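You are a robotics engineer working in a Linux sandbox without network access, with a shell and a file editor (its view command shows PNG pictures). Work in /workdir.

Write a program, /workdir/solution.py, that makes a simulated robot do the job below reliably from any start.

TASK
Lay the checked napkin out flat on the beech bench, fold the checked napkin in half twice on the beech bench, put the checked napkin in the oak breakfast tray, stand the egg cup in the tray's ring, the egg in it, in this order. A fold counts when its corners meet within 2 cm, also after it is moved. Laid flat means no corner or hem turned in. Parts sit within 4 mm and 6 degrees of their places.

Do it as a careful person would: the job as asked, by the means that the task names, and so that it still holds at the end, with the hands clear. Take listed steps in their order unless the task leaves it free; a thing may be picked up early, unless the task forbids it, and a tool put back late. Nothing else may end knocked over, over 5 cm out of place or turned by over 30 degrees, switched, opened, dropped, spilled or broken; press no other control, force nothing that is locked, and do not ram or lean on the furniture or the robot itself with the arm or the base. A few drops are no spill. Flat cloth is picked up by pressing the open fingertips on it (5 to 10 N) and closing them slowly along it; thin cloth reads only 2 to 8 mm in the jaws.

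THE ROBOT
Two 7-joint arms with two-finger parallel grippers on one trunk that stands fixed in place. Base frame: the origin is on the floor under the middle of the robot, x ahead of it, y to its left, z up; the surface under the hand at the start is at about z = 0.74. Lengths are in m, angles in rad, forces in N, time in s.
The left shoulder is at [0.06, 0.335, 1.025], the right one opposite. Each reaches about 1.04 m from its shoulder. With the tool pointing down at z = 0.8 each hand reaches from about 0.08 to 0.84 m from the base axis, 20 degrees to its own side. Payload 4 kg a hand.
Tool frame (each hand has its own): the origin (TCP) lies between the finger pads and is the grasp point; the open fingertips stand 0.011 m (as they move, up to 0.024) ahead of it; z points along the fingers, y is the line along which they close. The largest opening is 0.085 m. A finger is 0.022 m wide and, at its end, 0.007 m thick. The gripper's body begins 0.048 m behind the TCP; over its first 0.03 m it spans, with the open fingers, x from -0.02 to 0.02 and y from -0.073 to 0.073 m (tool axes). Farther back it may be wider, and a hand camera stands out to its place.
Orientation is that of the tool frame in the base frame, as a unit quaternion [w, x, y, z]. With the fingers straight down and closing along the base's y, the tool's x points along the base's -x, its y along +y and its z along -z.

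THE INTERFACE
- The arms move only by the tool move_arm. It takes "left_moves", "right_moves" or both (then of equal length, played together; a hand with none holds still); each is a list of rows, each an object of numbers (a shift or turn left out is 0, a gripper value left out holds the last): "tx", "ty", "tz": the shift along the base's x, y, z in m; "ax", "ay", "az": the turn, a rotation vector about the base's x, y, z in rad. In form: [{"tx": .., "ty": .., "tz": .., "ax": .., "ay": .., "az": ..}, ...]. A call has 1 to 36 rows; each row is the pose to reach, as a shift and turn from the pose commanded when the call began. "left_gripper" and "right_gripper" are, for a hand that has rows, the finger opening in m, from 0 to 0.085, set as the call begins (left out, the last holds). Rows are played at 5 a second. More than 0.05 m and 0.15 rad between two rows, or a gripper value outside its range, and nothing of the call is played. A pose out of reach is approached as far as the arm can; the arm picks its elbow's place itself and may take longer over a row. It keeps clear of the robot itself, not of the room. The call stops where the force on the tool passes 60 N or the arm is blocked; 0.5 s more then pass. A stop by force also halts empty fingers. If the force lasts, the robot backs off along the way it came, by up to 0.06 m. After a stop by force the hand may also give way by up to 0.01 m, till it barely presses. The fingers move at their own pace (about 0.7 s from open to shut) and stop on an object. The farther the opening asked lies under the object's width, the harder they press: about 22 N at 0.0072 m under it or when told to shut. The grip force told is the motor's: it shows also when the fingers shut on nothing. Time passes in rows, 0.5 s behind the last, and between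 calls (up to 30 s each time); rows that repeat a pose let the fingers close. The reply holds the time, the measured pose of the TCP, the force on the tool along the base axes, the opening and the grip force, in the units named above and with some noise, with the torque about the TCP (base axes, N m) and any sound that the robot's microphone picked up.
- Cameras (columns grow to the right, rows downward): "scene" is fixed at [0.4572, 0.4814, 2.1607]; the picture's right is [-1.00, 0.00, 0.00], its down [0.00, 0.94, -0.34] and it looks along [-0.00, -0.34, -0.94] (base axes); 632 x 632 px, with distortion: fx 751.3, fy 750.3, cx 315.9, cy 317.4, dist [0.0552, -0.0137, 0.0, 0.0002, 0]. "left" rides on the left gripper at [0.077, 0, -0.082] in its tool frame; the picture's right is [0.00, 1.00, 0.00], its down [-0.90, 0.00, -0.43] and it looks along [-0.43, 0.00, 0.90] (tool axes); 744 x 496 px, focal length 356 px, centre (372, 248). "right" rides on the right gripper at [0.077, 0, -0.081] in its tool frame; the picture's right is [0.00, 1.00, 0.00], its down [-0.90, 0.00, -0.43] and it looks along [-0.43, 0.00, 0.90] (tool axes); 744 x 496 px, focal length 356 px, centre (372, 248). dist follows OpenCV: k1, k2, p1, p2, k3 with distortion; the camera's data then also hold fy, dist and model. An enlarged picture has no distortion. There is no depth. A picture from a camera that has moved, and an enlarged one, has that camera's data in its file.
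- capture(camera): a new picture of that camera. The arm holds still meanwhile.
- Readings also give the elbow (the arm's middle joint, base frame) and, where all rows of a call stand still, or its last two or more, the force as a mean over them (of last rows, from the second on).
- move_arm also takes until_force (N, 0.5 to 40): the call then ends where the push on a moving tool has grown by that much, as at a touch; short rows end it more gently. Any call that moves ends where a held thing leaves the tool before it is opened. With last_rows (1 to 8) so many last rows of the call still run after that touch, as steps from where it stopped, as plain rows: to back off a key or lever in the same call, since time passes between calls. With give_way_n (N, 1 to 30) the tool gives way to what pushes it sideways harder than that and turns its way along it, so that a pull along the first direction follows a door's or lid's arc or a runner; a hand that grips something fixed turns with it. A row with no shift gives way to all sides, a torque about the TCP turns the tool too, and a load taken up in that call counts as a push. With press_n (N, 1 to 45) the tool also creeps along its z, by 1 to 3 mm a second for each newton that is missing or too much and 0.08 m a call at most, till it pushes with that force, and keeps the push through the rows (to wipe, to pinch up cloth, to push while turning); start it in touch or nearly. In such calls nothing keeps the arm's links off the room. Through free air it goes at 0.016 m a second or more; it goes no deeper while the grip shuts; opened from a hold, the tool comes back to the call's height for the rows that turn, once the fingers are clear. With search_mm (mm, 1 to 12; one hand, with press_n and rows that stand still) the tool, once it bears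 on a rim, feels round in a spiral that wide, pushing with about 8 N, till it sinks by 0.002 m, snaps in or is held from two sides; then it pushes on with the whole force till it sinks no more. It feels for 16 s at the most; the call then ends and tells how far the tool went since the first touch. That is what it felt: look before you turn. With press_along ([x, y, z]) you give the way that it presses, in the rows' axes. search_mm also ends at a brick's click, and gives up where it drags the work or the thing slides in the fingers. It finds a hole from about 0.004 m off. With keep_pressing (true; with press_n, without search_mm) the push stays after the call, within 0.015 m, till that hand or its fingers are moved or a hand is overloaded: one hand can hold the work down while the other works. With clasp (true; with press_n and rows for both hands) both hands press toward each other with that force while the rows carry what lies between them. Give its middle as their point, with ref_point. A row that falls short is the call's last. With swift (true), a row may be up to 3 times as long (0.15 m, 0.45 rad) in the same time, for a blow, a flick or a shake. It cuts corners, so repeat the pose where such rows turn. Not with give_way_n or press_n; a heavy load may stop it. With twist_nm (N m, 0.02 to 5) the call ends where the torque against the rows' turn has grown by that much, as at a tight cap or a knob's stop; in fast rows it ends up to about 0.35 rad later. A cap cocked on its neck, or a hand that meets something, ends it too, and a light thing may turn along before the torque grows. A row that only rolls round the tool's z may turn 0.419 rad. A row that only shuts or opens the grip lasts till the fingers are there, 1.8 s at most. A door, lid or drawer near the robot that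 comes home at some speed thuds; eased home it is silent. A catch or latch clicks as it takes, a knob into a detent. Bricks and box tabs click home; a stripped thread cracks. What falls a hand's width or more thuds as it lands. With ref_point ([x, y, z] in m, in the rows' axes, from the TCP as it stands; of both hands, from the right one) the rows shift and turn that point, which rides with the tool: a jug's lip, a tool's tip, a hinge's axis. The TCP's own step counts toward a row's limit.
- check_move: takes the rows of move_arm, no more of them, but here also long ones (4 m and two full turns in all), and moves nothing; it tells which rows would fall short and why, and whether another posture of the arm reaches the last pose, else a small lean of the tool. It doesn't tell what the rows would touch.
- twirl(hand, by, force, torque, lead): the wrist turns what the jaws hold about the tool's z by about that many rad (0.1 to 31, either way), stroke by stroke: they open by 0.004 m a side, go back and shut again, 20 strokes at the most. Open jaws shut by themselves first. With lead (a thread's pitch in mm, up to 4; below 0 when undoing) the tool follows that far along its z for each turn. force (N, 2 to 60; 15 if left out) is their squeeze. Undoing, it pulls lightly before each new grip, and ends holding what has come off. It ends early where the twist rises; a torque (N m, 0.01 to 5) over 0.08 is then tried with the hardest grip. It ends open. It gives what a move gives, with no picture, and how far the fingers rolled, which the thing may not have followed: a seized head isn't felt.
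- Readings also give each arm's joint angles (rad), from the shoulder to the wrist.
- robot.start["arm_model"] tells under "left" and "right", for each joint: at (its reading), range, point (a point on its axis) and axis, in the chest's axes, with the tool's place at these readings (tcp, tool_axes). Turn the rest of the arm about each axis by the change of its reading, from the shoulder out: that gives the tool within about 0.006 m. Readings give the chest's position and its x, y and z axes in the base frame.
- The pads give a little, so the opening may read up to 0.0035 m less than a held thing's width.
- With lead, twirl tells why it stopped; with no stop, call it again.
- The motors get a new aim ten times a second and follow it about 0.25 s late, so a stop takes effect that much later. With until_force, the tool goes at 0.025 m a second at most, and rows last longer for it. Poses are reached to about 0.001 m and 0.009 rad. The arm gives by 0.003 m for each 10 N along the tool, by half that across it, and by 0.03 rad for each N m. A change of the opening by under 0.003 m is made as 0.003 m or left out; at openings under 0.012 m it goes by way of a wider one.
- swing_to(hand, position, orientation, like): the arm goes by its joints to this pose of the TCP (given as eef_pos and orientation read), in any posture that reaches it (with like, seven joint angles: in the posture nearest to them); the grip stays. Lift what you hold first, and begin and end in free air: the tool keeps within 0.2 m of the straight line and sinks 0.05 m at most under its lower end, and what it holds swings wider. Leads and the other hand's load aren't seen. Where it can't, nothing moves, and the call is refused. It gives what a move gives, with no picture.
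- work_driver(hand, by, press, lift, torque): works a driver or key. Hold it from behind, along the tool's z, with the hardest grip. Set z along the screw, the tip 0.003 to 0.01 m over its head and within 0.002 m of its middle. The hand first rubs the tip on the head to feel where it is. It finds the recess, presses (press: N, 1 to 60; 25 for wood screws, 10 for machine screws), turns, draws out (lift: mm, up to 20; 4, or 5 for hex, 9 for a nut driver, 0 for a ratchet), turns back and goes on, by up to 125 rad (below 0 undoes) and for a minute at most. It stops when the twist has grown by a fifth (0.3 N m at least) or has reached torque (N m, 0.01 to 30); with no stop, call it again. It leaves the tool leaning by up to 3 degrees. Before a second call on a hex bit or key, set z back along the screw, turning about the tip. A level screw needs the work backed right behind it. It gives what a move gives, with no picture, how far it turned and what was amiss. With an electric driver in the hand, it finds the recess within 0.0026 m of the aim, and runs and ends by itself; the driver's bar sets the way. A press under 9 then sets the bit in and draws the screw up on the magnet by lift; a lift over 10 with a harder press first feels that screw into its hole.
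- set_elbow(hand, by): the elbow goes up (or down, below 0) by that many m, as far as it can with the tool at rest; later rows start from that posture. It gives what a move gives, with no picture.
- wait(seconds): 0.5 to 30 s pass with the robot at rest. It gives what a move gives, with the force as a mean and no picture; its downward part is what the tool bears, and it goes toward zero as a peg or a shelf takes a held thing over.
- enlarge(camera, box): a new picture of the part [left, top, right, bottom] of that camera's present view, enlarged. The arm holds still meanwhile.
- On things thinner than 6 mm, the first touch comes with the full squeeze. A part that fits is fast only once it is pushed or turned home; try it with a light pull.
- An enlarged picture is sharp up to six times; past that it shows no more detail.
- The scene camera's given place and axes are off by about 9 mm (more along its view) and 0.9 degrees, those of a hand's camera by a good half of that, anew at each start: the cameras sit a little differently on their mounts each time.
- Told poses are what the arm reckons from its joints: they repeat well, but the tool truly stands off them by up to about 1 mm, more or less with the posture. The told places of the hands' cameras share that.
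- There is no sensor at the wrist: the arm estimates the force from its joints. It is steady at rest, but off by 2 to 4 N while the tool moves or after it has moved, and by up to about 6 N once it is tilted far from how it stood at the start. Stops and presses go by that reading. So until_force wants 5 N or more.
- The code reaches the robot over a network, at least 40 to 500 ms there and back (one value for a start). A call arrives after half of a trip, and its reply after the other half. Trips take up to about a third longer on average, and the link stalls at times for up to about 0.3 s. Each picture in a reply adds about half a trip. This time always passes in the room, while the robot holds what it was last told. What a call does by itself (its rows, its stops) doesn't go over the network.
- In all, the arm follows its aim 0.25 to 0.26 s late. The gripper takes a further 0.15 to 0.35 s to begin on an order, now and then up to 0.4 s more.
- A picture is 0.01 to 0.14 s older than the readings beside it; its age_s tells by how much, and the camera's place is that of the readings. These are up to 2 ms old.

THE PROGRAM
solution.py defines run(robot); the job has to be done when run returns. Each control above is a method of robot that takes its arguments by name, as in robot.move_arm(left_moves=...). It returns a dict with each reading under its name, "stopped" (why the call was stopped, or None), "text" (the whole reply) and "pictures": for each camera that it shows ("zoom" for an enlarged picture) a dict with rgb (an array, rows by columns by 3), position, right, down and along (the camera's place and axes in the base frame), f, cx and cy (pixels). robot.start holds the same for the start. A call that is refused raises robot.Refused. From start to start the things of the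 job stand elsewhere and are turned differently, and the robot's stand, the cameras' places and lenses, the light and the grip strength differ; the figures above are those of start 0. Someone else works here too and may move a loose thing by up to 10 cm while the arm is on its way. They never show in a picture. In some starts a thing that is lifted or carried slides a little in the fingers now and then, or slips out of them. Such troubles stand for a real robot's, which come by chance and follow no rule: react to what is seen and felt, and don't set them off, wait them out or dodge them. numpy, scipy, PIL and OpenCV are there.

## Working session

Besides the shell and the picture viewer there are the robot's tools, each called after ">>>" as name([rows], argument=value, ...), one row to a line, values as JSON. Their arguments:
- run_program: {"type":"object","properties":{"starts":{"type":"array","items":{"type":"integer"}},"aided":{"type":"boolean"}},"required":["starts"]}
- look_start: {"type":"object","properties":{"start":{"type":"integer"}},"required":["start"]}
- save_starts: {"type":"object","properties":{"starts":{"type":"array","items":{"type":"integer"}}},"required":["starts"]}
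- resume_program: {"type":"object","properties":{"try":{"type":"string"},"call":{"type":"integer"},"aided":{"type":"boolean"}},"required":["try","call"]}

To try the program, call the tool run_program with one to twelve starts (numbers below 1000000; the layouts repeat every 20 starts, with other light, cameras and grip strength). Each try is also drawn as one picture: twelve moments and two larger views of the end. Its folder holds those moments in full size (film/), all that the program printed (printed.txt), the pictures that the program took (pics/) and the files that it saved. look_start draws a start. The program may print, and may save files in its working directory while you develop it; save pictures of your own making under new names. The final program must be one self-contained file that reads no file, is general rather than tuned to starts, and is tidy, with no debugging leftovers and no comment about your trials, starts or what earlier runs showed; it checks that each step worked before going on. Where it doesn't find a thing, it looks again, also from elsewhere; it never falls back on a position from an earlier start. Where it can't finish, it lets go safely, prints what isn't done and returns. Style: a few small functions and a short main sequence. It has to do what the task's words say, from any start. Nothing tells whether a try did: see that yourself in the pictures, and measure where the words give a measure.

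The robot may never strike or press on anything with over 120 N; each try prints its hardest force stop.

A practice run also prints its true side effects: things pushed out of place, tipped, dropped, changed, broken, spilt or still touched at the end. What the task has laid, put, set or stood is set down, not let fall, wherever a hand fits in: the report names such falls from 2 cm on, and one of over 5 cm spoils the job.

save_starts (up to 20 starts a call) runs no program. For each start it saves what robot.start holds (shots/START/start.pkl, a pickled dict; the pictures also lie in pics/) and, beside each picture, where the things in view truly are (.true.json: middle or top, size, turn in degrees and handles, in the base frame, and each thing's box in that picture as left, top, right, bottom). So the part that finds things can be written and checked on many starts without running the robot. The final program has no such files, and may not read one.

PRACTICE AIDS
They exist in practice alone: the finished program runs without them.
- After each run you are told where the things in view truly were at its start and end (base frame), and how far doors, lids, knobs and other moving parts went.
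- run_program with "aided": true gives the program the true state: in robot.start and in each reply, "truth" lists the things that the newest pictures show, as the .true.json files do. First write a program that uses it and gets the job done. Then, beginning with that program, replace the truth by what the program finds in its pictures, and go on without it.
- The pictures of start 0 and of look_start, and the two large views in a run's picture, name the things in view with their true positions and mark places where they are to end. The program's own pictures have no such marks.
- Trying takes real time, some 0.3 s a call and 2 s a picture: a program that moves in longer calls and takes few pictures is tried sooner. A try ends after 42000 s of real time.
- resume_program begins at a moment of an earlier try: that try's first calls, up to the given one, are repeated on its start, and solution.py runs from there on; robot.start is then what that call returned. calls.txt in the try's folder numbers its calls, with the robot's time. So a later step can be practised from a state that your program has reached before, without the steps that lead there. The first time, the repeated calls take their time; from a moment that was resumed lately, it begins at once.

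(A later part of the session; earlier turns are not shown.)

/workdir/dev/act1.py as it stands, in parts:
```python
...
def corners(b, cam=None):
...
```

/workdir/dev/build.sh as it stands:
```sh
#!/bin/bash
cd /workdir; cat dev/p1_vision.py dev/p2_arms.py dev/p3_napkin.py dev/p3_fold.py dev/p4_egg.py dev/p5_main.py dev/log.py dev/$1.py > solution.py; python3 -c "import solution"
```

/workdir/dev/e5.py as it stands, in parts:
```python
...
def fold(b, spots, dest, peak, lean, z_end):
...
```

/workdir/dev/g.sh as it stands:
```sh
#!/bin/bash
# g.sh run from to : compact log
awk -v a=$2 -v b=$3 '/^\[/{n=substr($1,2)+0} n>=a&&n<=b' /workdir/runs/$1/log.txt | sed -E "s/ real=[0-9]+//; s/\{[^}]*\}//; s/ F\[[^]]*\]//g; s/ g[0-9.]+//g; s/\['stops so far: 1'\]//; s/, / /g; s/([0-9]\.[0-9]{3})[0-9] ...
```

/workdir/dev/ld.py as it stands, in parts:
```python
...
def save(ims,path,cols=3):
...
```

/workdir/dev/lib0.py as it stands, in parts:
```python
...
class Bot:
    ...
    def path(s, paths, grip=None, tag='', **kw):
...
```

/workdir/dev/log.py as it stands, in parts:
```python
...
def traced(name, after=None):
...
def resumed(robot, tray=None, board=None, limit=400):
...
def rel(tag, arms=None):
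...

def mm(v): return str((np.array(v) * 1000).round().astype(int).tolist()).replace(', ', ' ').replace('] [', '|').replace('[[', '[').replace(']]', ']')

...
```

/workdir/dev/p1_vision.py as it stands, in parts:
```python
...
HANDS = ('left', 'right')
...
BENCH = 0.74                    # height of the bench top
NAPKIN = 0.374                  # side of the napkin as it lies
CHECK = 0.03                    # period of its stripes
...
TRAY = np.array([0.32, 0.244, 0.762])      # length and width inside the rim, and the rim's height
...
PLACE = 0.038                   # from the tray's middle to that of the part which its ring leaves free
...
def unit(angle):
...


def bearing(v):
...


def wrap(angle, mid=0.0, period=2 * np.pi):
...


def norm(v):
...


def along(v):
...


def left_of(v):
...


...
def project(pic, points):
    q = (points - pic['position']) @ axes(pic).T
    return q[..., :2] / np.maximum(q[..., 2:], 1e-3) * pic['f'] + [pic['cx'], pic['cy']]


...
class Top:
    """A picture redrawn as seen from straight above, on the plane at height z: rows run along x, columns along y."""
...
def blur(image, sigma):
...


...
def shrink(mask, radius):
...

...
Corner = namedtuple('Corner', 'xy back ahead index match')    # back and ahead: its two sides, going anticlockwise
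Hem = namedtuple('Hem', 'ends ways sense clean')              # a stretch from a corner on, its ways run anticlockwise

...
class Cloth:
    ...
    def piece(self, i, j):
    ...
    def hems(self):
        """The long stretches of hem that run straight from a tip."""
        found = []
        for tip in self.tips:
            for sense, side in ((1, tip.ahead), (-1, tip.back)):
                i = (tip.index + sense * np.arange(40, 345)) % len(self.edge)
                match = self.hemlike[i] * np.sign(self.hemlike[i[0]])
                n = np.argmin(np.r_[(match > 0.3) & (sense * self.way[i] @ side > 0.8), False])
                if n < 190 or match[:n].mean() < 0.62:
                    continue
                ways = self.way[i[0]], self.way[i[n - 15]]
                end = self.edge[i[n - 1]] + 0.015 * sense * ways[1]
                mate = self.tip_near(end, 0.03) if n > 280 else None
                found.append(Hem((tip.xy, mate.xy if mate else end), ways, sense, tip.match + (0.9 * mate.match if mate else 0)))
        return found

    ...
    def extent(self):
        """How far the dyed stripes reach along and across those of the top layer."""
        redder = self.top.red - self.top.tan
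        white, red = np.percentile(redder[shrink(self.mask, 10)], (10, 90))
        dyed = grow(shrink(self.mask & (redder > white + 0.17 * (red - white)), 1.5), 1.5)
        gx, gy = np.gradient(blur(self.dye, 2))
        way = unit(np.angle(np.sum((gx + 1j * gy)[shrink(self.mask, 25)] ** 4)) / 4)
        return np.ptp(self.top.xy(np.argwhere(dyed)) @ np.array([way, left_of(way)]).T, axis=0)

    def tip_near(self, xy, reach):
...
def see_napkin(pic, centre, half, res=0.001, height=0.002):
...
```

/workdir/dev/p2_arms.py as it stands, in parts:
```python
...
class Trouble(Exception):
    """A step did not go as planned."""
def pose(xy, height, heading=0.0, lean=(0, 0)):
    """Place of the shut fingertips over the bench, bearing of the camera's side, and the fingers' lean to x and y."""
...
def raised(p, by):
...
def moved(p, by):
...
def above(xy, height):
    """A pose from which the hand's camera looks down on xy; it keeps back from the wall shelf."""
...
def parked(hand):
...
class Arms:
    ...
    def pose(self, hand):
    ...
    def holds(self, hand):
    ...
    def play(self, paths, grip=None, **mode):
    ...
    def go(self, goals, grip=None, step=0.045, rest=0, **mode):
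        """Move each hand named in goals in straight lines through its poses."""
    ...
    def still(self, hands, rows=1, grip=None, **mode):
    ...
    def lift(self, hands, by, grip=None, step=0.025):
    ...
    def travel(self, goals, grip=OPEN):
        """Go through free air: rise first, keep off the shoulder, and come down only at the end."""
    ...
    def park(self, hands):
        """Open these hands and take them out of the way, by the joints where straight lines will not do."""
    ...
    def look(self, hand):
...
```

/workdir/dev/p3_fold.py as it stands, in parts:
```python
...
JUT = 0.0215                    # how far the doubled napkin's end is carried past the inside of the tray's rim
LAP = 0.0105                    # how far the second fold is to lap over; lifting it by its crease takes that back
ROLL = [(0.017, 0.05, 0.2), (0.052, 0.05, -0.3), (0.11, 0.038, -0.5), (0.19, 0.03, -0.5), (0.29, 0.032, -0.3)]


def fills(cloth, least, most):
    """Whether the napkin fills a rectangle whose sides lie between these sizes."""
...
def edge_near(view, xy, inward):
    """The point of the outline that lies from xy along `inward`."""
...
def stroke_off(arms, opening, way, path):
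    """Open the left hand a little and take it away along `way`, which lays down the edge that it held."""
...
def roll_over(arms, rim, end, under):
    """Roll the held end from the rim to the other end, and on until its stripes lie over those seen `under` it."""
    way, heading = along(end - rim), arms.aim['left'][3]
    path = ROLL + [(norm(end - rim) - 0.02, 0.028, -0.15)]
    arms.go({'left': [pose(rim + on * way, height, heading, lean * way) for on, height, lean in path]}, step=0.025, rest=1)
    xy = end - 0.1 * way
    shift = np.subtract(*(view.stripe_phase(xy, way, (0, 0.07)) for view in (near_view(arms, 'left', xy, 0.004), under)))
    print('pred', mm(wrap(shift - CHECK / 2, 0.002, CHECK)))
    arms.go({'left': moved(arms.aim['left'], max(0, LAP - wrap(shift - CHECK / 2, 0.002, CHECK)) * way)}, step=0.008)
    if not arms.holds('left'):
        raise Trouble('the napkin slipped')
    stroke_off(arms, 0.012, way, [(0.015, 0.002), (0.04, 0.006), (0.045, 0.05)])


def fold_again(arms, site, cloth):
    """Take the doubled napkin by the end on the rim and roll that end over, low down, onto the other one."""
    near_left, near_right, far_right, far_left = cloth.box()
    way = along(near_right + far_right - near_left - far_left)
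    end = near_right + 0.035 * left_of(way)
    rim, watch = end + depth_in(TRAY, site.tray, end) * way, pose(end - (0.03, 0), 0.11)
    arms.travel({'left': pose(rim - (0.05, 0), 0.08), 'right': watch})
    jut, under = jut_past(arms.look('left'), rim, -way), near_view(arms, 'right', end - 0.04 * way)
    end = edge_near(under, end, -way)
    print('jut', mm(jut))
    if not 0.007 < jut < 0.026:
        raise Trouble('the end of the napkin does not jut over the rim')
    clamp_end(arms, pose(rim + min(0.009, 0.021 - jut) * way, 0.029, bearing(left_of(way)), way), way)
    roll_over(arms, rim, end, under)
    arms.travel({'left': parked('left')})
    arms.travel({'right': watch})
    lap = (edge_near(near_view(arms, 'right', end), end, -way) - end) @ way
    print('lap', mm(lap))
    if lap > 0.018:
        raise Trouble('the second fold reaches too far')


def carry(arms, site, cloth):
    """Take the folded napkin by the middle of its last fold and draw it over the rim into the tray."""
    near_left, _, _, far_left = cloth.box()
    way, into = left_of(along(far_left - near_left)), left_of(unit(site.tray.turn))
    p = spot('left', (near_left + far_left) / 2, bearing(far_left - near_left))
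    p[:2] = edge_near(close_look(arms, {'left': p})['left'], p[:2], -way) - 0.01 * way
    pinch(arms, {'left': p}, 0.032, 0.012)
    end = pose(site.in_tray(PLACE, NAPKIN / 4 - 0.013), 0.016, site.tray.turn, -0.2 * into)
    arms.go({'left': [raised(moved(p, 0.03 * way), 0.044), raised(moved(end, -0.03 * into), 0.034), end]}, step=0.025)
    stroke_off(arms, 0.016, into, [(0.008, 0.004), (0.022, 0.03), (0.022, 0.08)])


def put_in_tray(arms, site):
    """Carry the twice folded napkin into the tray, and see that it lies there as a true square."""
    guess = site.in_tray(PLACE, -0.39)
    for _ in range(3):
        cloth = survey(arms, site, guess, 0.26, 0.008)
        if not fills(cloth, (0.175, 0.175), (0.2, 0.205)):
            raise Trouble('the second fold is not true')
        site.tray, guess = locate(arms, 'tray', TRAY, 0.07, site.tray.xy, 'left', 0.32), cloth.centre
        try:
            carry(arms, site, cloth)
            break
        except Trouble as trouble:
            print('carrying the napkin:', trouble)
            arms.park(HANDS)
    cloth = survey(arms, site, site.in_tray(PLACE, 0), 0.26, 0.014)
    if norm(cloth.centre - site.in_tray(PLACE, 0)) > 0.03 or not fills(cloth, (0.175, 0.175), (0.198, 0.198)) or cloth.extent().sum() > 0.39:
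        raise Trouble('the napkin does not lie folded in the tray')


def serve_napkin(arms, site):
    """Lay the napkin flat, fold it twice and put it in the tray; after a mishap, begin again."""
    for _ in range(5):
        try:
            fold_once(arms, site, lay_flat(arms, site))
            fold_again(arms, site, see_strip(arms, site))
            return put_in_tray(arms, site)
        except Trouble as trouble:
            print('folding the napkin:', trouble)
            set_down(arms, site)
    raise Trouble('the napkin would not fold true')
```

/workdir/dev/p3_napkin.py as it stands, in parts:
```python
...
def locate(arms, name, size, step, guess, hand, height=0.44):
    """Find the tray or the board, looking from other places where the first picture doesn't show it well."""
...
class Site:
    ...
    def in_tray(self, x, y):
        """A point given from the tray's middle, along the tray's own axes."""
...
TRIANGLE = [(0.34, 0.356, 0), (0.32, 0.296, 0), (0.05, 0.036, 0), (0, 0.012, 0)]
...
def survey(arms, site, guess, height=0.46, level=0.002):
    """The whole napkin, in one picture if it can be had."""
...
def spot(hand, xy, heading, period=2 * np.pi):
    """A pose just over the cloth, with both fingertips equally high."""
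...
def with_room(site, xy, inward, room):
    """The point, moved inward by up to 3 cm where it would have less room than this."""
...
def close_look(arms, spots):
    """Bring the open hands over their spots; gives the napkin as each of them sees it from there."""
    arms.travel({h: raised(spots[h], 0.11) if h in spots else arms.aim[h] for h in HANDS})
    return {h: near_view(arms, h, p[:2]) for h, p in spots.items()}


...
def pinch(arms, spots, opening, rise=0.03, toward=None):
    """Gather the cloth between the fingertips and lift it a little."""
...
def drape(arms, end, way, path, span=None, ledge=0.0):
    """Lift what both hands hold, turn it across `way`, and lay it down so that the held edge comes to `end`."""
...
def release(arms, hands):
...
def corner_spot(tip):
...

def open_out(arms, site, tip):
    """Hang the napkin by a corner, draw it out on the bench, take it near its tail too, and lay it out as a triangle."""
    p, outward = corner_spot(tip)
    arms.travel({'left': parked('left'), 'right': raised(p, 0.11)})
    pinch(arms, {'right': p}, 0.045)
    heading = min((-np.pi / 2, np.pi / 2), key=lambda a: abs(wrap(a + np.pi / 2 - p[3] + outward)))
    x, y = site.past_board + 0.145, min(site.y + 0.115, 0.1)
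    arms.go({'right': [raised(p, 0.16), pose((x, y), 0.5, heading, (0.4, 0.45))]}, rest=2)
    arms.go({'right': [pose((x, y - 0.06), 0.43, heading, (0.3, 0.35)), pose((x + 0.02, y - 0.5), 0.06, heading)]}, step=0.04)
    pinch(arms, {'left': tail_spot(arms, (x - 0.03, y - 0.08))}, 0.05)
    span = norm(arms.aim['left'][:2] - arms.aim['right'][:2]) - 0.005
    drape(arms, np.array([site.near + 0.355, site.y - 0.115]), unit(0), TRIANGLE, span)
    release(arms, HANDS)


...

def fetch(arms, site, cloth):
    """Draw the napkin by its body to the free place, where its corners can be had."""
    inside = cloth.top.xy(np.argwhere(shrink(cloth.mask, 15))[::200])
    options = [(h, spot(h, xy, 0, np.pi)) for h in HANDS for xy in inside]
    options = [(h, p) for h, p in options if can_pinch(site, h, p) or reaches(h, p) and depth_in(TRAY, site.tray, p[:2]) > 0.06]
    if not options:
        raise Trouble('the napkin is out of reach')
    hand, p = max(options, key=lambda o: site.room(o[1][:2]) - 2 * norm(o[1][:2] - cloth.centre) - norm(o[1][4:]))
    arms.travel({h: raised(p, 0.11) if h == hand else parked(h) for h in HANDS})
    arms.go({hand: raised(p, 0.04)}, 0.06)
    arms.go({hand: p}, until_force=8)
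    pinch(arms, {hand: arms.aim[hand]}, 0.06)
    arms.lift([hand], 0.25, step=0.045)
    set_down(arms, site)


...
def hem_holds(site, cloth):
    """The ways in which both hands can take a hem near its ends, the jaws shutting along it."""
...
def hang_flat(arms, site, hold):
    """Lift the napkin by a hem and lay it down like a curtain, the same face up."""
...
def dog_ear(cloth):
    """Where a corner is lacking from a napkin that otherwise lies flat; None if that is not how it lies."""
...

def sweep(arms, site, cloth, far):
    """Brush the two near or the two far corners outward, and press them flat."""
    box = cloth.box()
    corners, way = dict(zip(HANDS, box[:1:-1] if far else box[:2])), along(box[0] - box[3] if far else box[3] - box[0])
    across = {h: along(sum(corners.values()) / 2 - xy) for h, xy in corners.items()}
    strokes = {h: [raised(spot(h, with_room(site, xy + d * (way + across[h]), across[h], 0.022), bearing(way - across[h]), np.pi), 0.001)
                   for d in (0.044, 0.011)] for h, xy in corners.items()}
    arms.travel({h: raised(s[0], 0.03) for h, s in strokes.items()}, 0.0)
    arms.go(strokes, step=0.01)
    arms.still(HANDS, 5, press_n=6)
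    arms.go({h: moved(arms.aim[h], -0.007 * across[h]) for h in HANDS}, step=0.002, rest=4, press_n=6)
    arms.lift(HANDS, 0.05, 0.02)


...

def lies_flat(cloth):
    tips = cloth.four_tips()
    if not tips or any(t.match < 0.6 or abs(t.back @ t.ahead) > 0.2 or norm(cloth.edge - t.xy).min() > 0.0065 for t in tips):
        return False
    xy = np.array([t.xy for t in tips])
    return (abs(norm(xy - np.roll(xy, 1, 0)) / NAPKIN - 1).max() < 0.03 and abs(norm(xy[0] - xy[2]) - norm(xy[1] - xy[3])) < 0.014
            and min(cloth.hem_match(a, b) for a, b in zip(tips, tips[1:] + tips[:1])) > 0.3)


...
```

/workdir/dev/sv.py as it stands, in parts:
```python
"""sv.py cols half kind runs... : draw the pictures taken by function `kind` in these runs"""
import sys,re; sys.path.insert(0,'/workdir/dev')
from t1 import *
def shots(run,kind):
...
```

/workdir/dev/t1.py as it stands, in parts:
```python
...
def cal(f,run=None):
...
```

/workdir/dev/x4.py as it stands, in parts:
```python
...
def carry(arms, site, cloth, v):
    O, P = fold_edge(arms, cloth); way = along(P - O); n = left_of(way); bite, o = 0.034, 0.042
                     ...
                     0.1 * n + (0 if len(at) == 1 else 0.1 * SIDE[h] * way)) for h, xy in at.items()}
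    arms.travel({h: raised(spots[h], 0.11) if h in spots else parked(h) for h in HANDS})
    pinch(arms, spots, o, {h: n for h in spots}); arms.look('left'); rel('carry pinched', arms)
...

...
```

View /tmp/a.png

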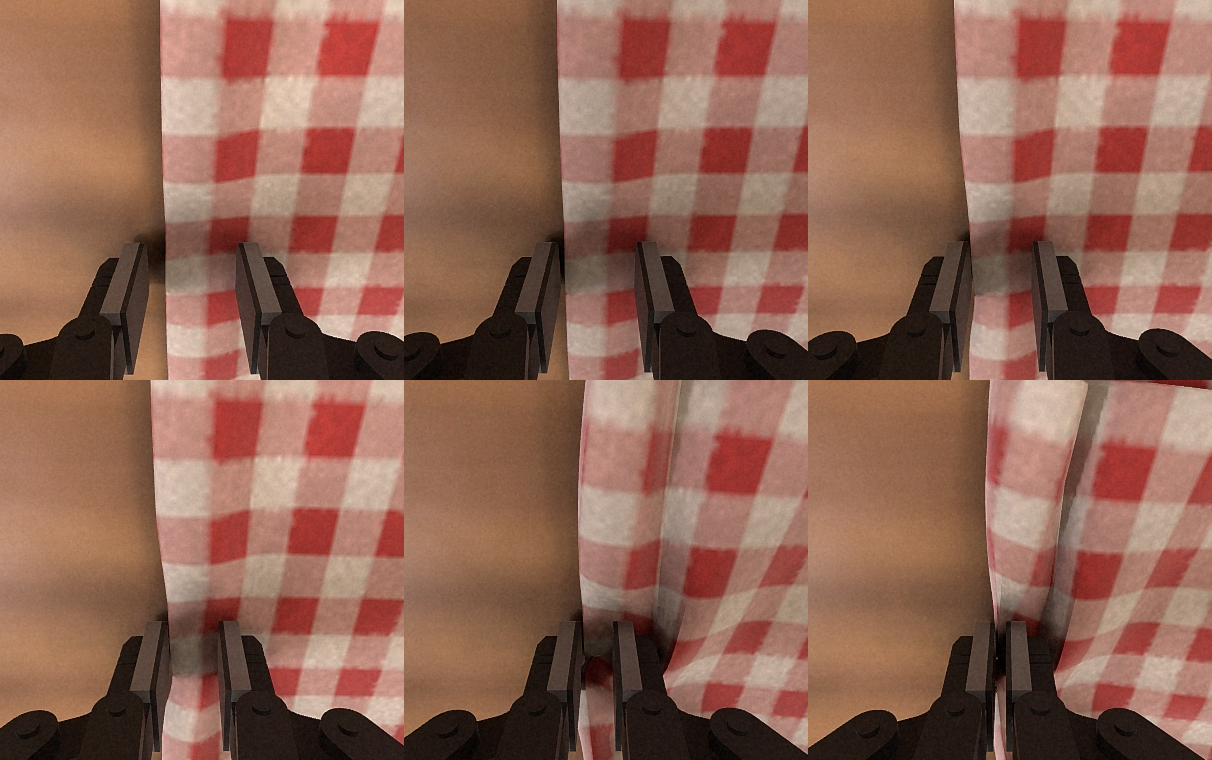

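```bash
cd /workdir; cat runs/207_start134/printed.txt | cut -c1-160 | tail -12; python3 - <<'E'
import sys; sys.path.insert(0,'/workdir/dev')
from sv import *
ims=[]
S=shots('207_start134','survey|see_strip|fold_again|put_in')[-9:]
for f,n,K in S:
    im=cv2.imread(f)[...,::-1]; im=np.ascontiguousarray(cv2.resize(im,(496,330))); cv2.putText(im,str(n),(3,14),0,0.5,(255,255,0),1); ims.append(im)
    print(n,(K*1000).round().astype(int).tolist() if K is not None else None)
cv2.imwrite('/tmp/a.png',np.vstack([np.hstack(ims[i:i+3]) for i in (0,3,6)])[...,::-1])
E
```

```text
[31] t=66 seen 0.46    hem
[47] t=102 seen 0.89 m0.35 [353 333 370 358] h-0.97 | 0.89 [355 354 369 316] 0.763    smooth
[54] t=119 seen 0.96 m0.84 [376 366 371 355] h-0.94 | 0.95 [374 354 369 362] 0.757    smooth
[61] t=137 seen 0.99 m0.88 [372 373 376 376] h0.93 | 0.99 [370 374 376 369] 0.749 extent [189 299] 0.98
[81] t=177 FOLD1 [4, 37]
jut 17
pred 6
lap 11
[97] t=209 seen 0.25 extent [190 192] 0.97
[113] t=237 seen 0.25 extent [192 194] 0.94
[113] t=237 TRAY [32]
match 0.74
47 [[309, 216, 742], [662, 184, 741], [623, -183, 754], [310, -139, 743]]
54 [[290, 211, 741], [643, 188, 741], [625, -180, 754], [264, -162, 741]]
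61 [[291, 207, 741], [664, 187, 742], [636, -188, 749], [268, -162, 741]]
81 [[350, 263, 776], [381, 248, 763], [351, -99, 741], [352, -103, 741]]
83 [[350, 263, 776], [381, 248, 763], [351, -99, 741], [352, -103, 741]]
84 [[350, 263, 776], [381, 248, 763], [351, -99, 741], [352, -103, 741]]
95 [[349, -112, 741], [375, -100, 760], [351, -100, 741], [352, -104, 741]]
97 [[349, -112, 741], [375, -100, 760], [351, -100, 741], [352, -104, 741]]
113 [[339, 284, 748], [363, 294, 767], [343, 294, 747], [343, 290, 748]]
```

View /tmp/a.png

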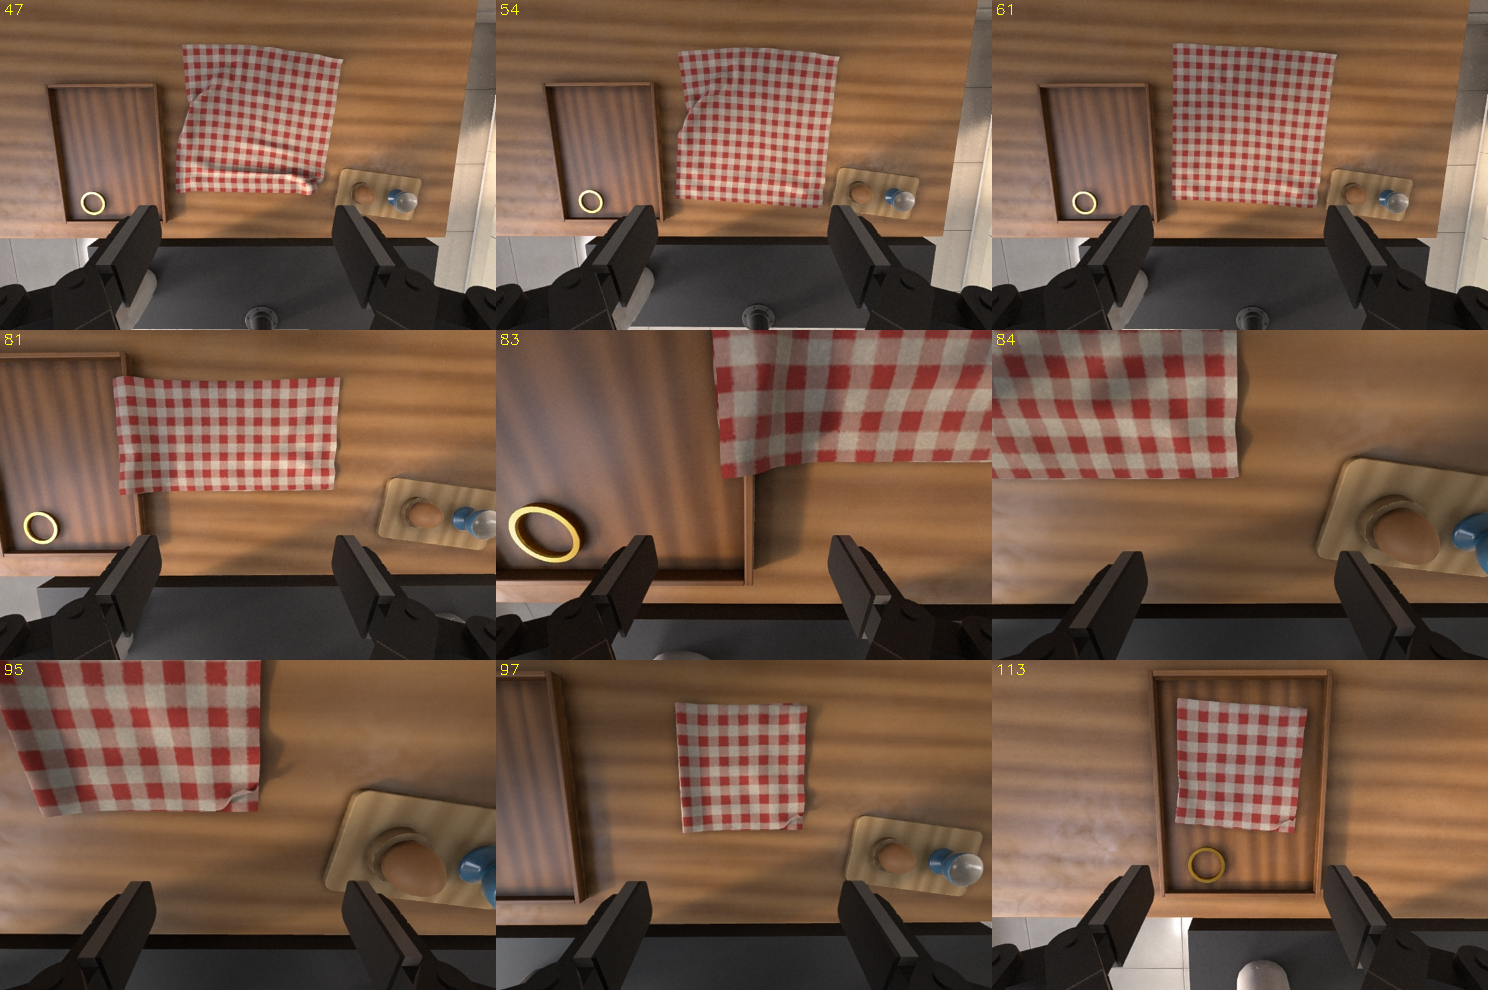

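```bash
cd /workdir; cat > dev/t16.py <<'E'
import sys; sys.path.insert(0,'/workdir/dev')
from sv import *
def askew(c, xy):
    gx, gy = np.gradient(blur(c.dye, 2))
    turn = np.angle(np.sum((gx + 1j * gy)[shrink(c.mask, 25)] ** 4)) / 4
    gx, gy = np.gradient(blur(c.top.light, 0.8))
    g = (gx + 1j * gy) * np.exp(-1j * turn)
    slant = blur(np.minimum(abs(g.real), abs(g.imag)) * shrink(c.mask, 3), 4)
    ij = np.argwhere(shrink(c.mask, 6)); d = norm(c.top.xy(ij) - xy)
    v = slant[tuple(ij.T)]
    return v[d < 0.045].max() / np.percentile(v[(d > 0.05) & (d < 0.11)], 90), slant
ims=[]
for run in sys.argv[1:]:
    for f,n,K in shots(run,'survey|fold_again'):
        if K is not None and np.ptp(K[:,:2],axis=0).max()<0.06:
            p=cal(f); near=p['position'][2]<1.0
            c=see_napkin(p,K[:,:2].mean(0)+((0.03,0.0) if near else (0.09,0.09)),0.13,height=0.002 if near else 0.008 if K[:,1].mean()<0.15 and K[:,2].min()<0.745 else 0.014)
            if c is None: continue
            xy=c.edge[np.argmin(c.edge.sum(1))]
            a,sl=askew(c,xy)
            i,j=((xy-c.top.origin)/c.top.res).astype(int); i=max(i,10); j=max(j,10)
            im=c.top.rgb[i-10:i+60,j-10:j+60][::-1,::-1]; im=np.clip(cv2.resize(im,(140,140))*1.3,0,255).astype(np.uint8)
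            cv2.putText(im,f'{run[-3:]} {a:.2f} {norm(K[:,None]-K).max()*1000:.0f}',(2,12),0,0.42,(0,255,0),1); ims.append(im)
save(ims,'/tmp/a.png',9)
E
python3 dev/t16.py 190_start114 191_start89 195_start12{0,1,2,3,6,7} 207_start1{28,32,34,35,36,37,38}
```

```text
(no output)
```

View /tmp/a.png

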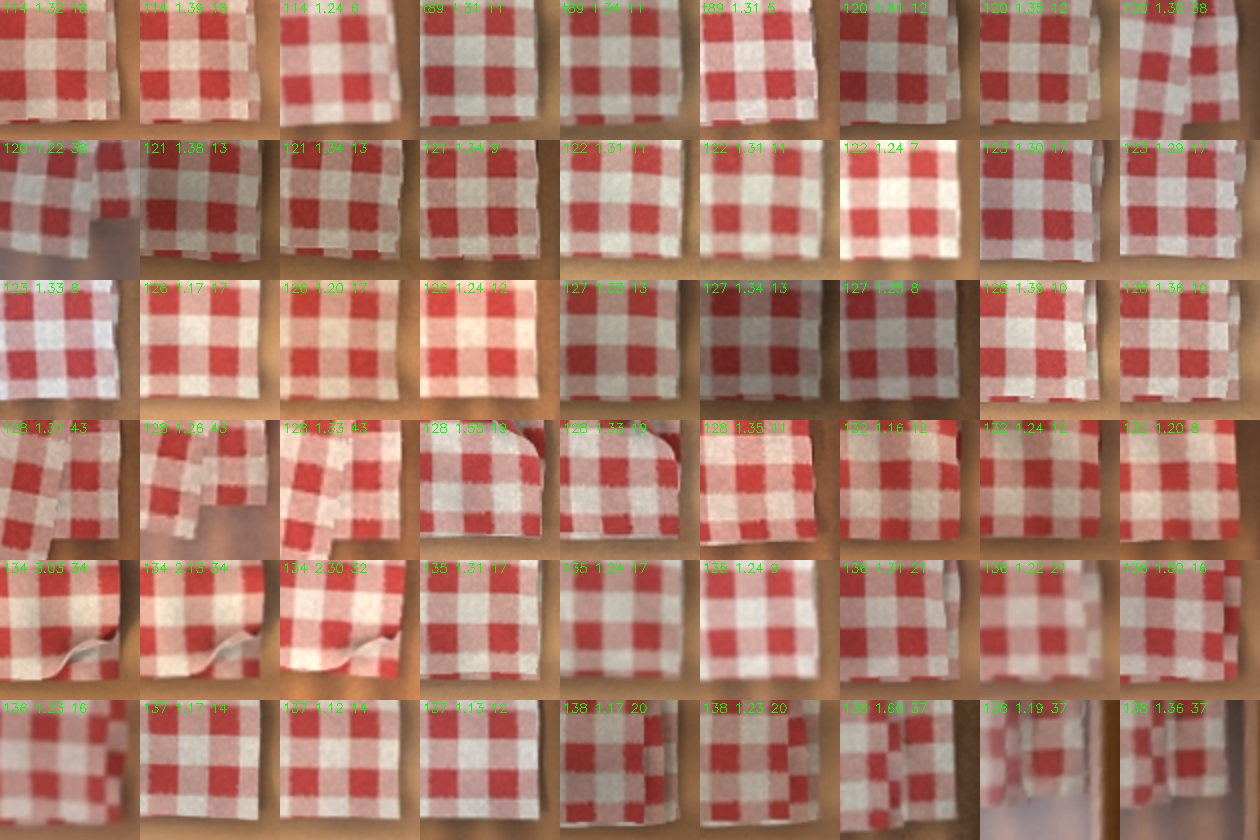

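```bash
cd /workdir; cp dev/p3_napkin.py dev/p3_v7.py; cp dev/p3_fold.py dev/p3_fold_v2.py; cp dev/p1_vision.py dev/p1_v2.py; python3 - <<'E'
import re
def sub(f, a, b):
    s = open(f).read(); assert s.count(a) == 1, (f, a, s.count(a)); open(f, 'w').write(s.replace(a, b))
V, N, F = 'dev/p1_vision.py', 'dev/p3_napkin.py', 'dev/p3_fold.py'
# vision
sub(V, """Hem = namedtuple('Hem', 'ends ways sense clean')              # a stretch from a corner on, its ways run anticlockwise""",
       """Hem = namedtuple('Hem', 'ends ways sense clean cornered')     # a stretch from a corner on, its ways run anticlockwise""")
sub(V, """ways, sense, tip.match + (0.9 * mate.match if mate else 0)))""", """ways, sense, tip.match + (0.9 * mate.match if mate else 0), bool(mate)))""")
sub(V, """        gx, gy = np.gradient(blur(self.dye, 2))
        way = unit(np.angle(np.sum((gx + 1j * gy)[shrink(self.mask, 25)] ** 4)) / 4)
        return np.ptp(self.top.xy(np.argwhere(dyed)) @ np.array([way, left_of(way)]).T, axis=0)
""", """        return np.ptp(self.top.xy(np.argwhere(dyed)) @ self.weave(), axis=0)

    def weave(self):
        \"\"\"The two directions of the top layer's stripes, as columns.\"\"\"
        gx, gy = np.gradient(blur(self.dye, 2))
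        way = unit(np.angle(np.sum((gx + 1j * gy)[shrink(self.mask, 25)] ** 4)) / 4)
        return np.array([way, left_of(way)]).T

    def curled_at(self, xy):
        \"\"\"Whether an edge runs aslant the stripes near xy, as where the top layer's corner is turned over.\"\"\"
        slopes = np.stack(np.gradient(blur(self.top.light, 0.8)), -1) @ self.weave()
        inside = shrink(self.mask, 6)
        slant, far = blur(abs(slopes).min(-1) * shrink(self.mask, 3), 4)[inside], norm(self.top.xy(np.argwhere(inside)) - xy)
        return slant[far < 0.045].max(initial=0) > 1.8 * np.percentile(slant[(far > 0.05) & (far < 0.11)], 90)

    def tail(self, held):
        \"\"\"The outline's farthest point from `held`; if that is a true corner, also how many mm of hem lead up to it.\"\"\"
        i = np.argmax(norm(self.edge - held))
        tip = self.tip_near(self.edge[i], 0.02)
        if tip is None or tip.match < 0.8 or abs(tip.back @ tip.ahead) > 0.3:
            return i, 0
        return tip.index, 30 + np.argmin(np.r_[abs(self.hemlike[(tip.index - np.arange(30, 130)) % len(self.edge)]) > 0.45, False])
""")
# napkin
sub(N, "raised(spots[h], 0.11) if h in spots else arms.aim[h] for h in HANDS})", "raised(spots[h], 0.11) if h in spots else parked(h) for h in HANDS})")
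s = open(N).read(); a, b = s.index('def open_out'), s.index('def fetch')
open(N, 'w').write(s[:a] + '''def draw_out(arms, site, heading):
    """Shake the napkin as it hangs from the right hand, and draw it out on the bench; gives a view of its tail."""
    x, y = site.past_board + 0.145, min(site.y + 0.115, 0.1)
    arms.go({'left': [parked('left')] * 2, 'right': [raised(arms.aim['right'], 0.13), pose((x, y), 0.5, heading, (0.4, 0.45))]}, rest=2)
    arms.play({'right': [raised(arms.aim['right'], by) for by in [-0.11, 0] * 3 + [0] * 6]}, swift=True)
    arms.go({'right': [pose((x, y - 0.06), 0.43, heading, (0.3, 0.35)), pose((x + 0.02, y - 0.5), 0.06, heading)]}, step=0.04)
    tail = (x - 0.03, y - 0.08)
    arms.travel({'left': above(tail, 0.32)})
    view = see_napkin(arms.look('left'), tail, 0.25)
    if view is None or not arms.holds('right'):
        raise Trouble('the napkin slipped')
    return view


def open_out(arms, site, tip):
    """Hang the napkin by a corner, draw it out, take it by the far hem near its tail too, and lay it out as a triangle."""
    p, outward = corner_spot(tip)
    arms.travel({'left': parked('left'), 'right': raised(p, 0.11)})
    pinch(arms, {'right': p}, 0.045)
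    for _ in range(3):
        view = draw_out(arms, site, min((-np.pi / 2, np.pi / 2), key=lambda a: abs(wrap(a + np.pi / 2 - p[3] + outward))))
        tail, hem = view.tail(arms.aim['right'][:2])
        if hem >= 70:
            break
    i = tail - (min(105, hem) if hem >= 70 else 105)
    edge = view.piece(i - 20, i + 21)
    way = along(edge[-1] - edge[0])
    pinch(arms, {'left': spot('left', edge.mean(0) + 0.003 * left_of(way), bearing(way), np.pi)}, 0.05)
    span = norm(arms.aim['left'][:2] - arms.aim['right'][:2]) - 0.005
    drape(arms, np.array([site.near + 0.355, site.y - 0.115]), unit(0), TRIANGLE, span)
    release(arms, HANDS)


''' + s[b:])
s = open(N).read(); a, b = s.index('def sweep'), s.index('def lies_flat')
open(N, 'w').write(s[:a] + '''def end_corners(cloth, far):
    """For each hand one of the two near or the two far corners, with the ways along its two hems."""
    box = cloth.box()
    ends, way = (box[:1:-1], along(box[0] - box[3])) if far else (box[:2], along(box[3] - box[0]))
    return {h: (xy, way, along(ends.mean(0) - xy)) for h, xy in zip(HANDS, ends)}


def sweep(arms, site, corners, thickness=0.001):
    """Brush corners outward, and press them flat."""
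    strokes = {h: [raised(spot(h, with_room(site, xy + d * (way + across), across, 0.022), bearing(way - across), np.pi), thickness)
                   for d in (0.044, 0.011)] for h, (xy, way, across) in corners.items()}
    arms.travel({h: raised(s[0], 0.03) for h, s in strokes.items()}, 0.0)
    arms.go(strokes, step=0.01)
    arms.still(corners, 5, press_n=6)
    arms.go({h: moved(arms.aim[h], -0.007 * across) for h, (_, _, across) in corners.items()}, step=0.002, rest=4, press_n=6)
    arms.lift(corners, 0.05, 0.02)


def iron(arms, site, cloth):
    """Press out a creased corner; if it lies underneath, turn the napkin over to get at it."""
    ear = dog_ear(cloth)
    sweep(arms, site, end_corners(cloth, ear[0] > cloth.centre[0]))
    cloth = survey(arms, site, site.middle)
    hold = max(hem_holds(site, cloth), key=lambda h: h.merit + 10 * min(norm(p[:2] - ear) for p in h.spots.values()), default=None)
    if hold and dog_ear(cloth) is not None:
        hang_flat(arms, site, hold._replace(way=-hold.way))
        sweep(arms, site, end_corners(survey(arms, site, site.middle), hold.way > 0))


''' + s[b:])
# fold
sub(F, "LAP = 0.0105                    # how far", "LAP = 0.012                     # how far")
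sub(F, """    print('pred', mm(wrap(shift - CHECK / 2, 0.002, CHECK)))
    arms.go({'left': moved(arms.aim['left'], max(0, LAP - wrap(shift - CHECK / 2, 0.002, CHECK)) * way)}, step=0.008)
""", """    print('pred', mm(wrap(shift - CHECK / 2, -0.004, CHECK)))
    arms.go({'left': moved(arms.aim['left'], (LAP - min(0, wrap(shift - CHECK / 2, -0.004, CHECK))) * way)}, step=0.008)
""")
sub(F, "if not 0.007 < jut < 0.026:", "if not 0.003 < jut < 0.03:")
s = open(F).read(); a, b = s.index("    if lap > 0.018:"), s.index('def serve_napkin')
open(F, 'w').write(s[:a] + '''    if lap > 0.018:
        crease(arms, see_square(arms, site, site.in_tray(PLACE, -0.39)))


def see_square(arms, site, guess):
    """The twice folded napkin on the bench, if it is a true square; a top corner that curls is first brushed flat."""
    for _ in range(4):
        cloth = survey(arms, site, guess, 0.26, 0.008)
        if not fills(cloth, (0.175, 0.175), (0.2, 0.205)):
            break
        corner = end_corners(cloth, False)['right']
        if not cloth.curled_at(corner[0]):
            return cloth
        sweep(arms, site, {'right': corner}, 0.004)
    raise Trouble('the second fold is not true')


def take_fold(arms, cloth):
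    """Pinch the twice folded napkin by the middle of its last fold. Gives that spot, and the way out over the fold."""
    near_left, _, _, far_left = cloth.box()
    way = left_of(along(far_left - near_left))
    p = spot('left', (near_left + far_left) / 2, bearing(far_left - near_left))
    p[:2] = edge_near(close_look(arms, {'left': p})['left'], p[:2], -way) - 0.01 * way
    pinch(arms, {'left': p}, 0.032, 0.012)
    return p, way


def crease(arms, cloth):
    """Pinch the last fold and let it go again, which draws back a half that laps over too far."""
    p, way = take_fold(arms, cloth)
    arms.go({'left': raised(p, 0.006)})
    stroke_off(arms, 0.016, way, SLIP_OFF)


def carry(arms, site, cloth):
    """Draw the twice folded napkin by its last fold over the rim into the tray."""
    (p, way), into = take_fold(arms, cloth), left_of(unit(site.tray.turn))
    end = pose(site.in_tray(PLACE, NAPKIN / 4 - 0.013), 0.016, site.tray.turn, -0.2 * into)
    arms.go({'left': [raised(moved(p, 0.03 * way), 0.044), raised(moved(end, -0.03 * into), 0.034), end]}, step=0.025)
    stroke_off(arms, 0.016, into, SLIP_OFF)


def put_in_tray(arms, site):
    """Carry the twice folded napkin into the tray, and see that it lies there as a true square."""
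    guess = site.in_tray(PLACE, -0.39)
    for _ in range(3):
        cloth = see_square(arms, site, guess)
        site.tray, guess = locate(arms, 'tray', TRAY, 0.07, site.tray.xy, 'left', 0.32), cloth.centre
        try:
            carry(arms, site, cloth)
            break
        except Trouble as trouble:
            print('carrying the napkin:', trouble)
            arms.park(HANDS)
    cloth = survey(arms, site, site.in_tray(PLACE, 0), 0.26, 0.014)
    if norm(cloth.centre - site.in_tray(PLACE, 0)) > 0.03 or not fills(cloth, (0.175, 0.175), (0.198, 0.198)) or cloth.extent().sum() > 0.39:
        raise Trouble('the napkin does not lie folded in the tray')


''' + s[b:])
sub(F, "(0.29, 0.032, -0.3)]\n", "(0.29, 0.032, -0.3)]\nSLIP_OFF = [(0.008, 0.004), (0.022, 0.03), (0.022, 0.08)]\n")
E
cat > dev/t17.py <<'E'
import sys; sys.path.insert(0,'/workdir/dev')
from sv import *
for run in sys.argv[1:]:
    out=[]
    for f,m,K in shots(run,'tail_|draw_out>look'):
        p=cal(f); c=see_napkin(p,K[:,:2].mean(0)+(0,0.06),0.25); i,h=c.tail(K[np.argmax(K[:,2]),:2]); t=c.tip_near(c.edge[i],0.02)
        out.append(f'{h}({t.match:.2f})' if t else '-')
    print(run,out)
E
python3 dev/t17.py 208_start13{1,2,3,4,7} 207_start1{28,29,30,31,32,33,34,35,36,37,38,39}
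cat > dev/x50.py <<'E'

def run(robot):
    arms, site = resumed(robot)
    traced('sweep', lambda o: rel('swept'))
    cloth = see_square(arms, site, site.in_tray(PLACE, -0.39)); rel('square')
    crease(arms, cloth); rel('creased')
    put_in_tray(arms, site); rel('tray')
E
dev/build.sh x50
```

```text
208_start131 ['80(0.94)', '123(0.94)', '130(0.93)', '130(0.92)', '130(0.93)', '130(0.91)', '130(0.93)']
208_start132 ['-', '-', '-', '-', '-', '-', '-']
208_start133 ['0(0.55)', '0(0.04)', '0(0.66)', '0(0.17)', '89(0.94)', '102(0.94)', '102(0.94)']
208_start134 ['0(0.16)', '112(0.94)', '130(0.93)', '130(0.93)', '130(0.93)', '130(0.93)', '130(0.93)']
208_start137 ['0(0.05)', '0(0.09)', '0(0.00)', '0(0.17)', '0(0.22)', '0(0.18)', '0(0.24)']
207_start128 ['111(0.92)', '0(0.43)']
207_start129 ['93(0.94)', '0(0.24)']
207_start130 ['0(0.38)', '0(0.04)', '0(0.52)', '0(0.53)']
207_start131 ['0(0.70)', '0(0.00)', '0(0.09)']
207_start132 ['67(0.94)', '0(0.28)']
207_start133 ['0(0.24)', '0(0.01)', '0(0.00)', '0(0.00)', '130(0.92)', '0(0.49)', '58(0.94)']
207_start134 ['60(0.90)']
207_start135 ['93(0.94)']
207_start136 ['71(0.94)', '0(0.36)', '0(0.52)', '-', '0(0.15)']
207_start137 ['-', '0(0.00)']
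207_start138 ['117(0.94)', '0(0.34)', '0(0.75)', '130(0.95)']
207_start139 ['0(0.67)', '0(0.00)', '0(0.00)']
```

>>> resume_program(try="207_start134", call=97, aided=true)

```text
start 134: the program ran to its end; ended at 315 s after 54 calls; force stops 0; side effects: none; picture: runs/216_start134/film.png
truly, at the start (base frame, m): checked napkin middle [0.579, -0.349, 0.758], its own corners [[0.608, -0.276, 0.745], [0.68, -0.346, 0.743], [0.608, -0.473, 0.741], [0.411, -0.302, 0.741]], 30% lying open; beech bench top [0.585, 0.19, 0.74], turned -90.0 degrees; oak breakfast tray top [0.443, 0.37, 0.746], turned -90.0 degrees; egg cup middle [0.299, -0.333, 0.771], turned -8.0 degrees; boiled egg middle [0.312, -0.244, 0.777], turned -8.0 degrees; oak breakfast tray middle [0.405, 0.37, 0.751], turned -90.0 degrees; egg board middle [0.305, -0.289, 0.752], turned -8.0 degrees
truly, at the end (base frame, m): checked napkin middle [0.435, 0.37, 0.749], its own corners [[0.336, 0.285, 0.748], [0.35, 0.289, 0.765], [0.34, 0.291, 0.747], [0.339, 0.289, 0.748]], 25% lying open; beech bench top [0.585, 0.19, 0.74], turned -90.0 degrees; oak breakfast tray top [0.443, 0.37, 0.746], turned -90.0 degrees; egg cup middle [0.299, -0.333, 0.771], turned -8.0 degrees; boiled egg middle [0.312, -0.244, 0.777], turned -8.0 degrees; oak breakfast tray middle [0.405, 0.37, 0.751], turned -90.0 degrees; egg board middle [0.305, -0.289, 0.752], turned -8.0 degrees
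site [(0.404, 0.372, 0.0), (0.302, -0.288, -0.147)]
[10] t=223 seen 0.25 extent [192 192] 0.96
[15] swept [-6 5 1|-3 -8 17|6 2 1|2 1 1] max 21 top 17 [353 -110]
[17] t=243 seen 0.25 extent [191 192] 0.96
[22] swept [-6 4 1|-4 -7 17|7 2 1|3 1 1] max 21 top 17 [354 -116]
[24] t=263 seen 0.25 extent [196 195] 0.93
[24] square [-6 4 1|-4 -7 17|7 2 1|3 1 1] max 21 top 17 [354 -116]
[36] creased [-5 5 1|-1 -7 18|5 2 1|1 1 1] max 21 top 18 [353 -109]
[38] t=285 seen 0.25 extent [189 193] 0.95
[54] t=314 seen 0.25 extent [191 195] 0.95
[54] tray [-4 5 8|1 -9 25|2 1 7|0 2 8] max 22 top 25 [341 288]
```

```bash
cd /workdir; dev/g.sh 216_start134 10 24 150 | cut -c1-130; python3 - <<'E'
import sys; sys.path.insert(0,'/workdir/dev')
from sv import *
ims=[]
for f,n,K in shots('216_start134','survey'):
    p=cal(f); t=Top(p,K[:,:2].mean(0)+0.025,0.05,K[:,2].min()+0.004,0.00033); ims.append(np.ascontiguousarray(t.rgb[::-1,::-1]))
    for j,k in enumerate(K): cv2.putText(ims[-1],str(j),tuple(int(303*(1-v/0.1))+d for v,d in zip((k[:2]-t.origin)[::-1],(-3,4))),0,0.4,(0,255,0),1)
save(ims,'/tmp/a.png',5)
E
```

```text
[10] survey>look_at>look t=223.4   
      NAPKIN [[349 -112 741] [375 -100 760] [351 -100 741] [352 -104 741]] 0.26 0.76
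[11] sweep>travel>go t=230.6   l [0.420 0.479 1.044] o0.084 q7 0.298 | r [0.390 -0.071 0.801] o0.0 q7 0.731
      NAPKIN [[349 -112 741] [375 -100 760] [351 -100 741] [352 -104 741]] 0.26 0.76
[12] see_square>sweep>go t=232.8   l [0.420 0.479 1.044] o0.084 q7 0.298 | r [0.358 -0.104 0.772] o0.0 q7 0.599
      NAPKIN [[349 -113 741] [357 -112 747] [351 -100 741] [352 -104 741]] 0.26 0.756
[13] see_square>sweep>still t=234.4   l [0.420 0.479 1.044] o0.084 q7 0.298 | r [0.358 -0.103 0.766] o0.0 q7 0.59
      NAPKIN [[349 -113 740] [357 -112 741] [351 -100 740] [352 -103 740]] 0.26 0.756
[14] see_square>sweep>go t=236.6   l [0.420 0.479 1.044] o0.084 q7 0.298 | r [0.358 -0.108 0.766] o0.0 q7 0.592
      NAPKIN [[349 -117 740] [357 -116 741] [351 -104 740] [352 -108 740]] 0.26 0.756
[15] sweep>lift>go t=237.8   l [0.420 0.479 1.044] o0.084 q7 0.298 | r [0.358 -0.111 0.813] o0.020 q7 0.688
      NAPKIN [[349 -116 741] [362 -113 757] [351 -104 741] [352 -108 741]] 0.26 0.757
[16] look_at>travel>go t=243.2   l [0.420 0.479 1.044] o0.084 q7 0.305 | r [0.365 -0.017 1.022] o0.085 q7 -1.335
      NAPKIN [[349 -116 741] [362 -113 757] [351 -104 741] [352 -108 741]] 0.26 0.757
[17] survey>look_at>look t=243.2   
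      NAPKIN [[349 -116 741] [362 -113 757] [351 -104 741] [352 -108 741]] 0.26 0.757
[18] sweep>travel>go t=250.1   l [0.420 0.479 1.044] o0.084 q7 0.305 | r [0.389 -0.073 0.801] o0.0 q7 0.733
      NAPKIN [[349 -116 741] [362 -113 757] [351 -104 741] [352 -108 741]] 0.26 0.757
[19] see_square>sweep>go t=252.3   l [0.420 0.479 1.044] o0.084 q7 0.305 | r [0.357 -0.107 0.772] o0.0 q7 0.592
      NAPKIN [[349 -116 741] [356 -116 747] [351 -104 741] [352 -108 741]] 0.26 0.756
[20] see_square>sweep>still t=253.9   l [0.420 0.479 1.044] o0.084 q7 0.305 | r [0.357 -0.106 0.766] o0.0 q7 0.585
      NAPKIN [[349 -116 741] [356 -116 741] [351 -104 740] [352 -108 740]] 0.26 0.756
[21] see_square>sweep>go t=256.1   l [0.420 0.479 1.044] o0.084 q7 0.305 | r [0.357 -0.112 0.766] o0.0 q7 0.588
      NAPKIN [[349 -122 740] [356 -121 741] [351 -109 740] [353 -113 740]] 0.26 0.756
[22] sweep>lift>go t=257.3   l [0.420 0.479 1.044] o0.084 q7 0.305 | r [0.357 -0.114 0.814] o0.020 q7 0.688
      NAPKIN [[350 -122 741] [361 -119 757] [351 -109 741] [353 -113 741]] 0.26 0.757
[23] look_at>travel>go t=262.7   l [0.419 0.480 1.043] o0.084 q7 0.298 | r [0.365 -0.018 1.023] o0.085 q7 -1.316
      NAPKIN [[350 -122 741] [361 -119 757] [351 -109 741] [353 -113 741]] 0.26 0.757
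[24] survey>look_at>look t=262.7   
      NAPKIN [[350 -122 741] [361 -119 757] [351 -109 741] [353 -113 741]] 0.26 0.757
```

View /tmp/a.png

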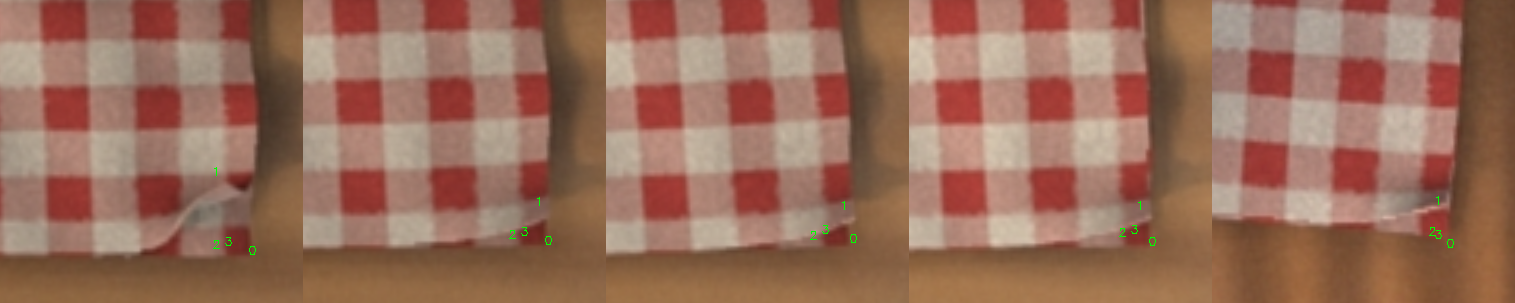

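```bash
cd /workdir; cat > dev/x50.py <<'E'

def run(robot):
    arms, site = resumed(robot, (0.404, 0.372, 0.0), (0.302, -0.288, -0.147))
    cloth = survey(arms, site, site.in_tray(PLACE, -0.39), 0.26, 0.008)
    xy, way, across = end_corners(cloth, False)['right']
    at = lambda a, b: raised(spot('right', xy + a * way + b * across, bearing(way - across), np.pi), 0.004)
    show = lambda tag: print(tag, mm(K() - (*xy, BENCH)), f'max {norm(K()[:, None] - K()).max()*1000:.0f}')
    arms.travel({'right': raised(at(0.044, 0.044), 0.03)}, 0.0)
    arms.go({'right': [at(0.044, 0.044), at(0.02, 0.02)]}, step=0.01); show('brushed')
    for a, b in ((0.02, 0.02), (0.026, 0.008), (0.026, 0.03), (0.01, 0.026)):
        arms.go({'right': [raised(at(a, b), 0.02), at(a, b)]}, 0.0, step=0.01)
        arms.still(['right'], 8, press_n=8); show('pressed')
        arms.lift(['right'], 0.03); arms.still(['right'], 3); show('lifted')
E
dev/build.sh x50
```

```text
(no output)
```

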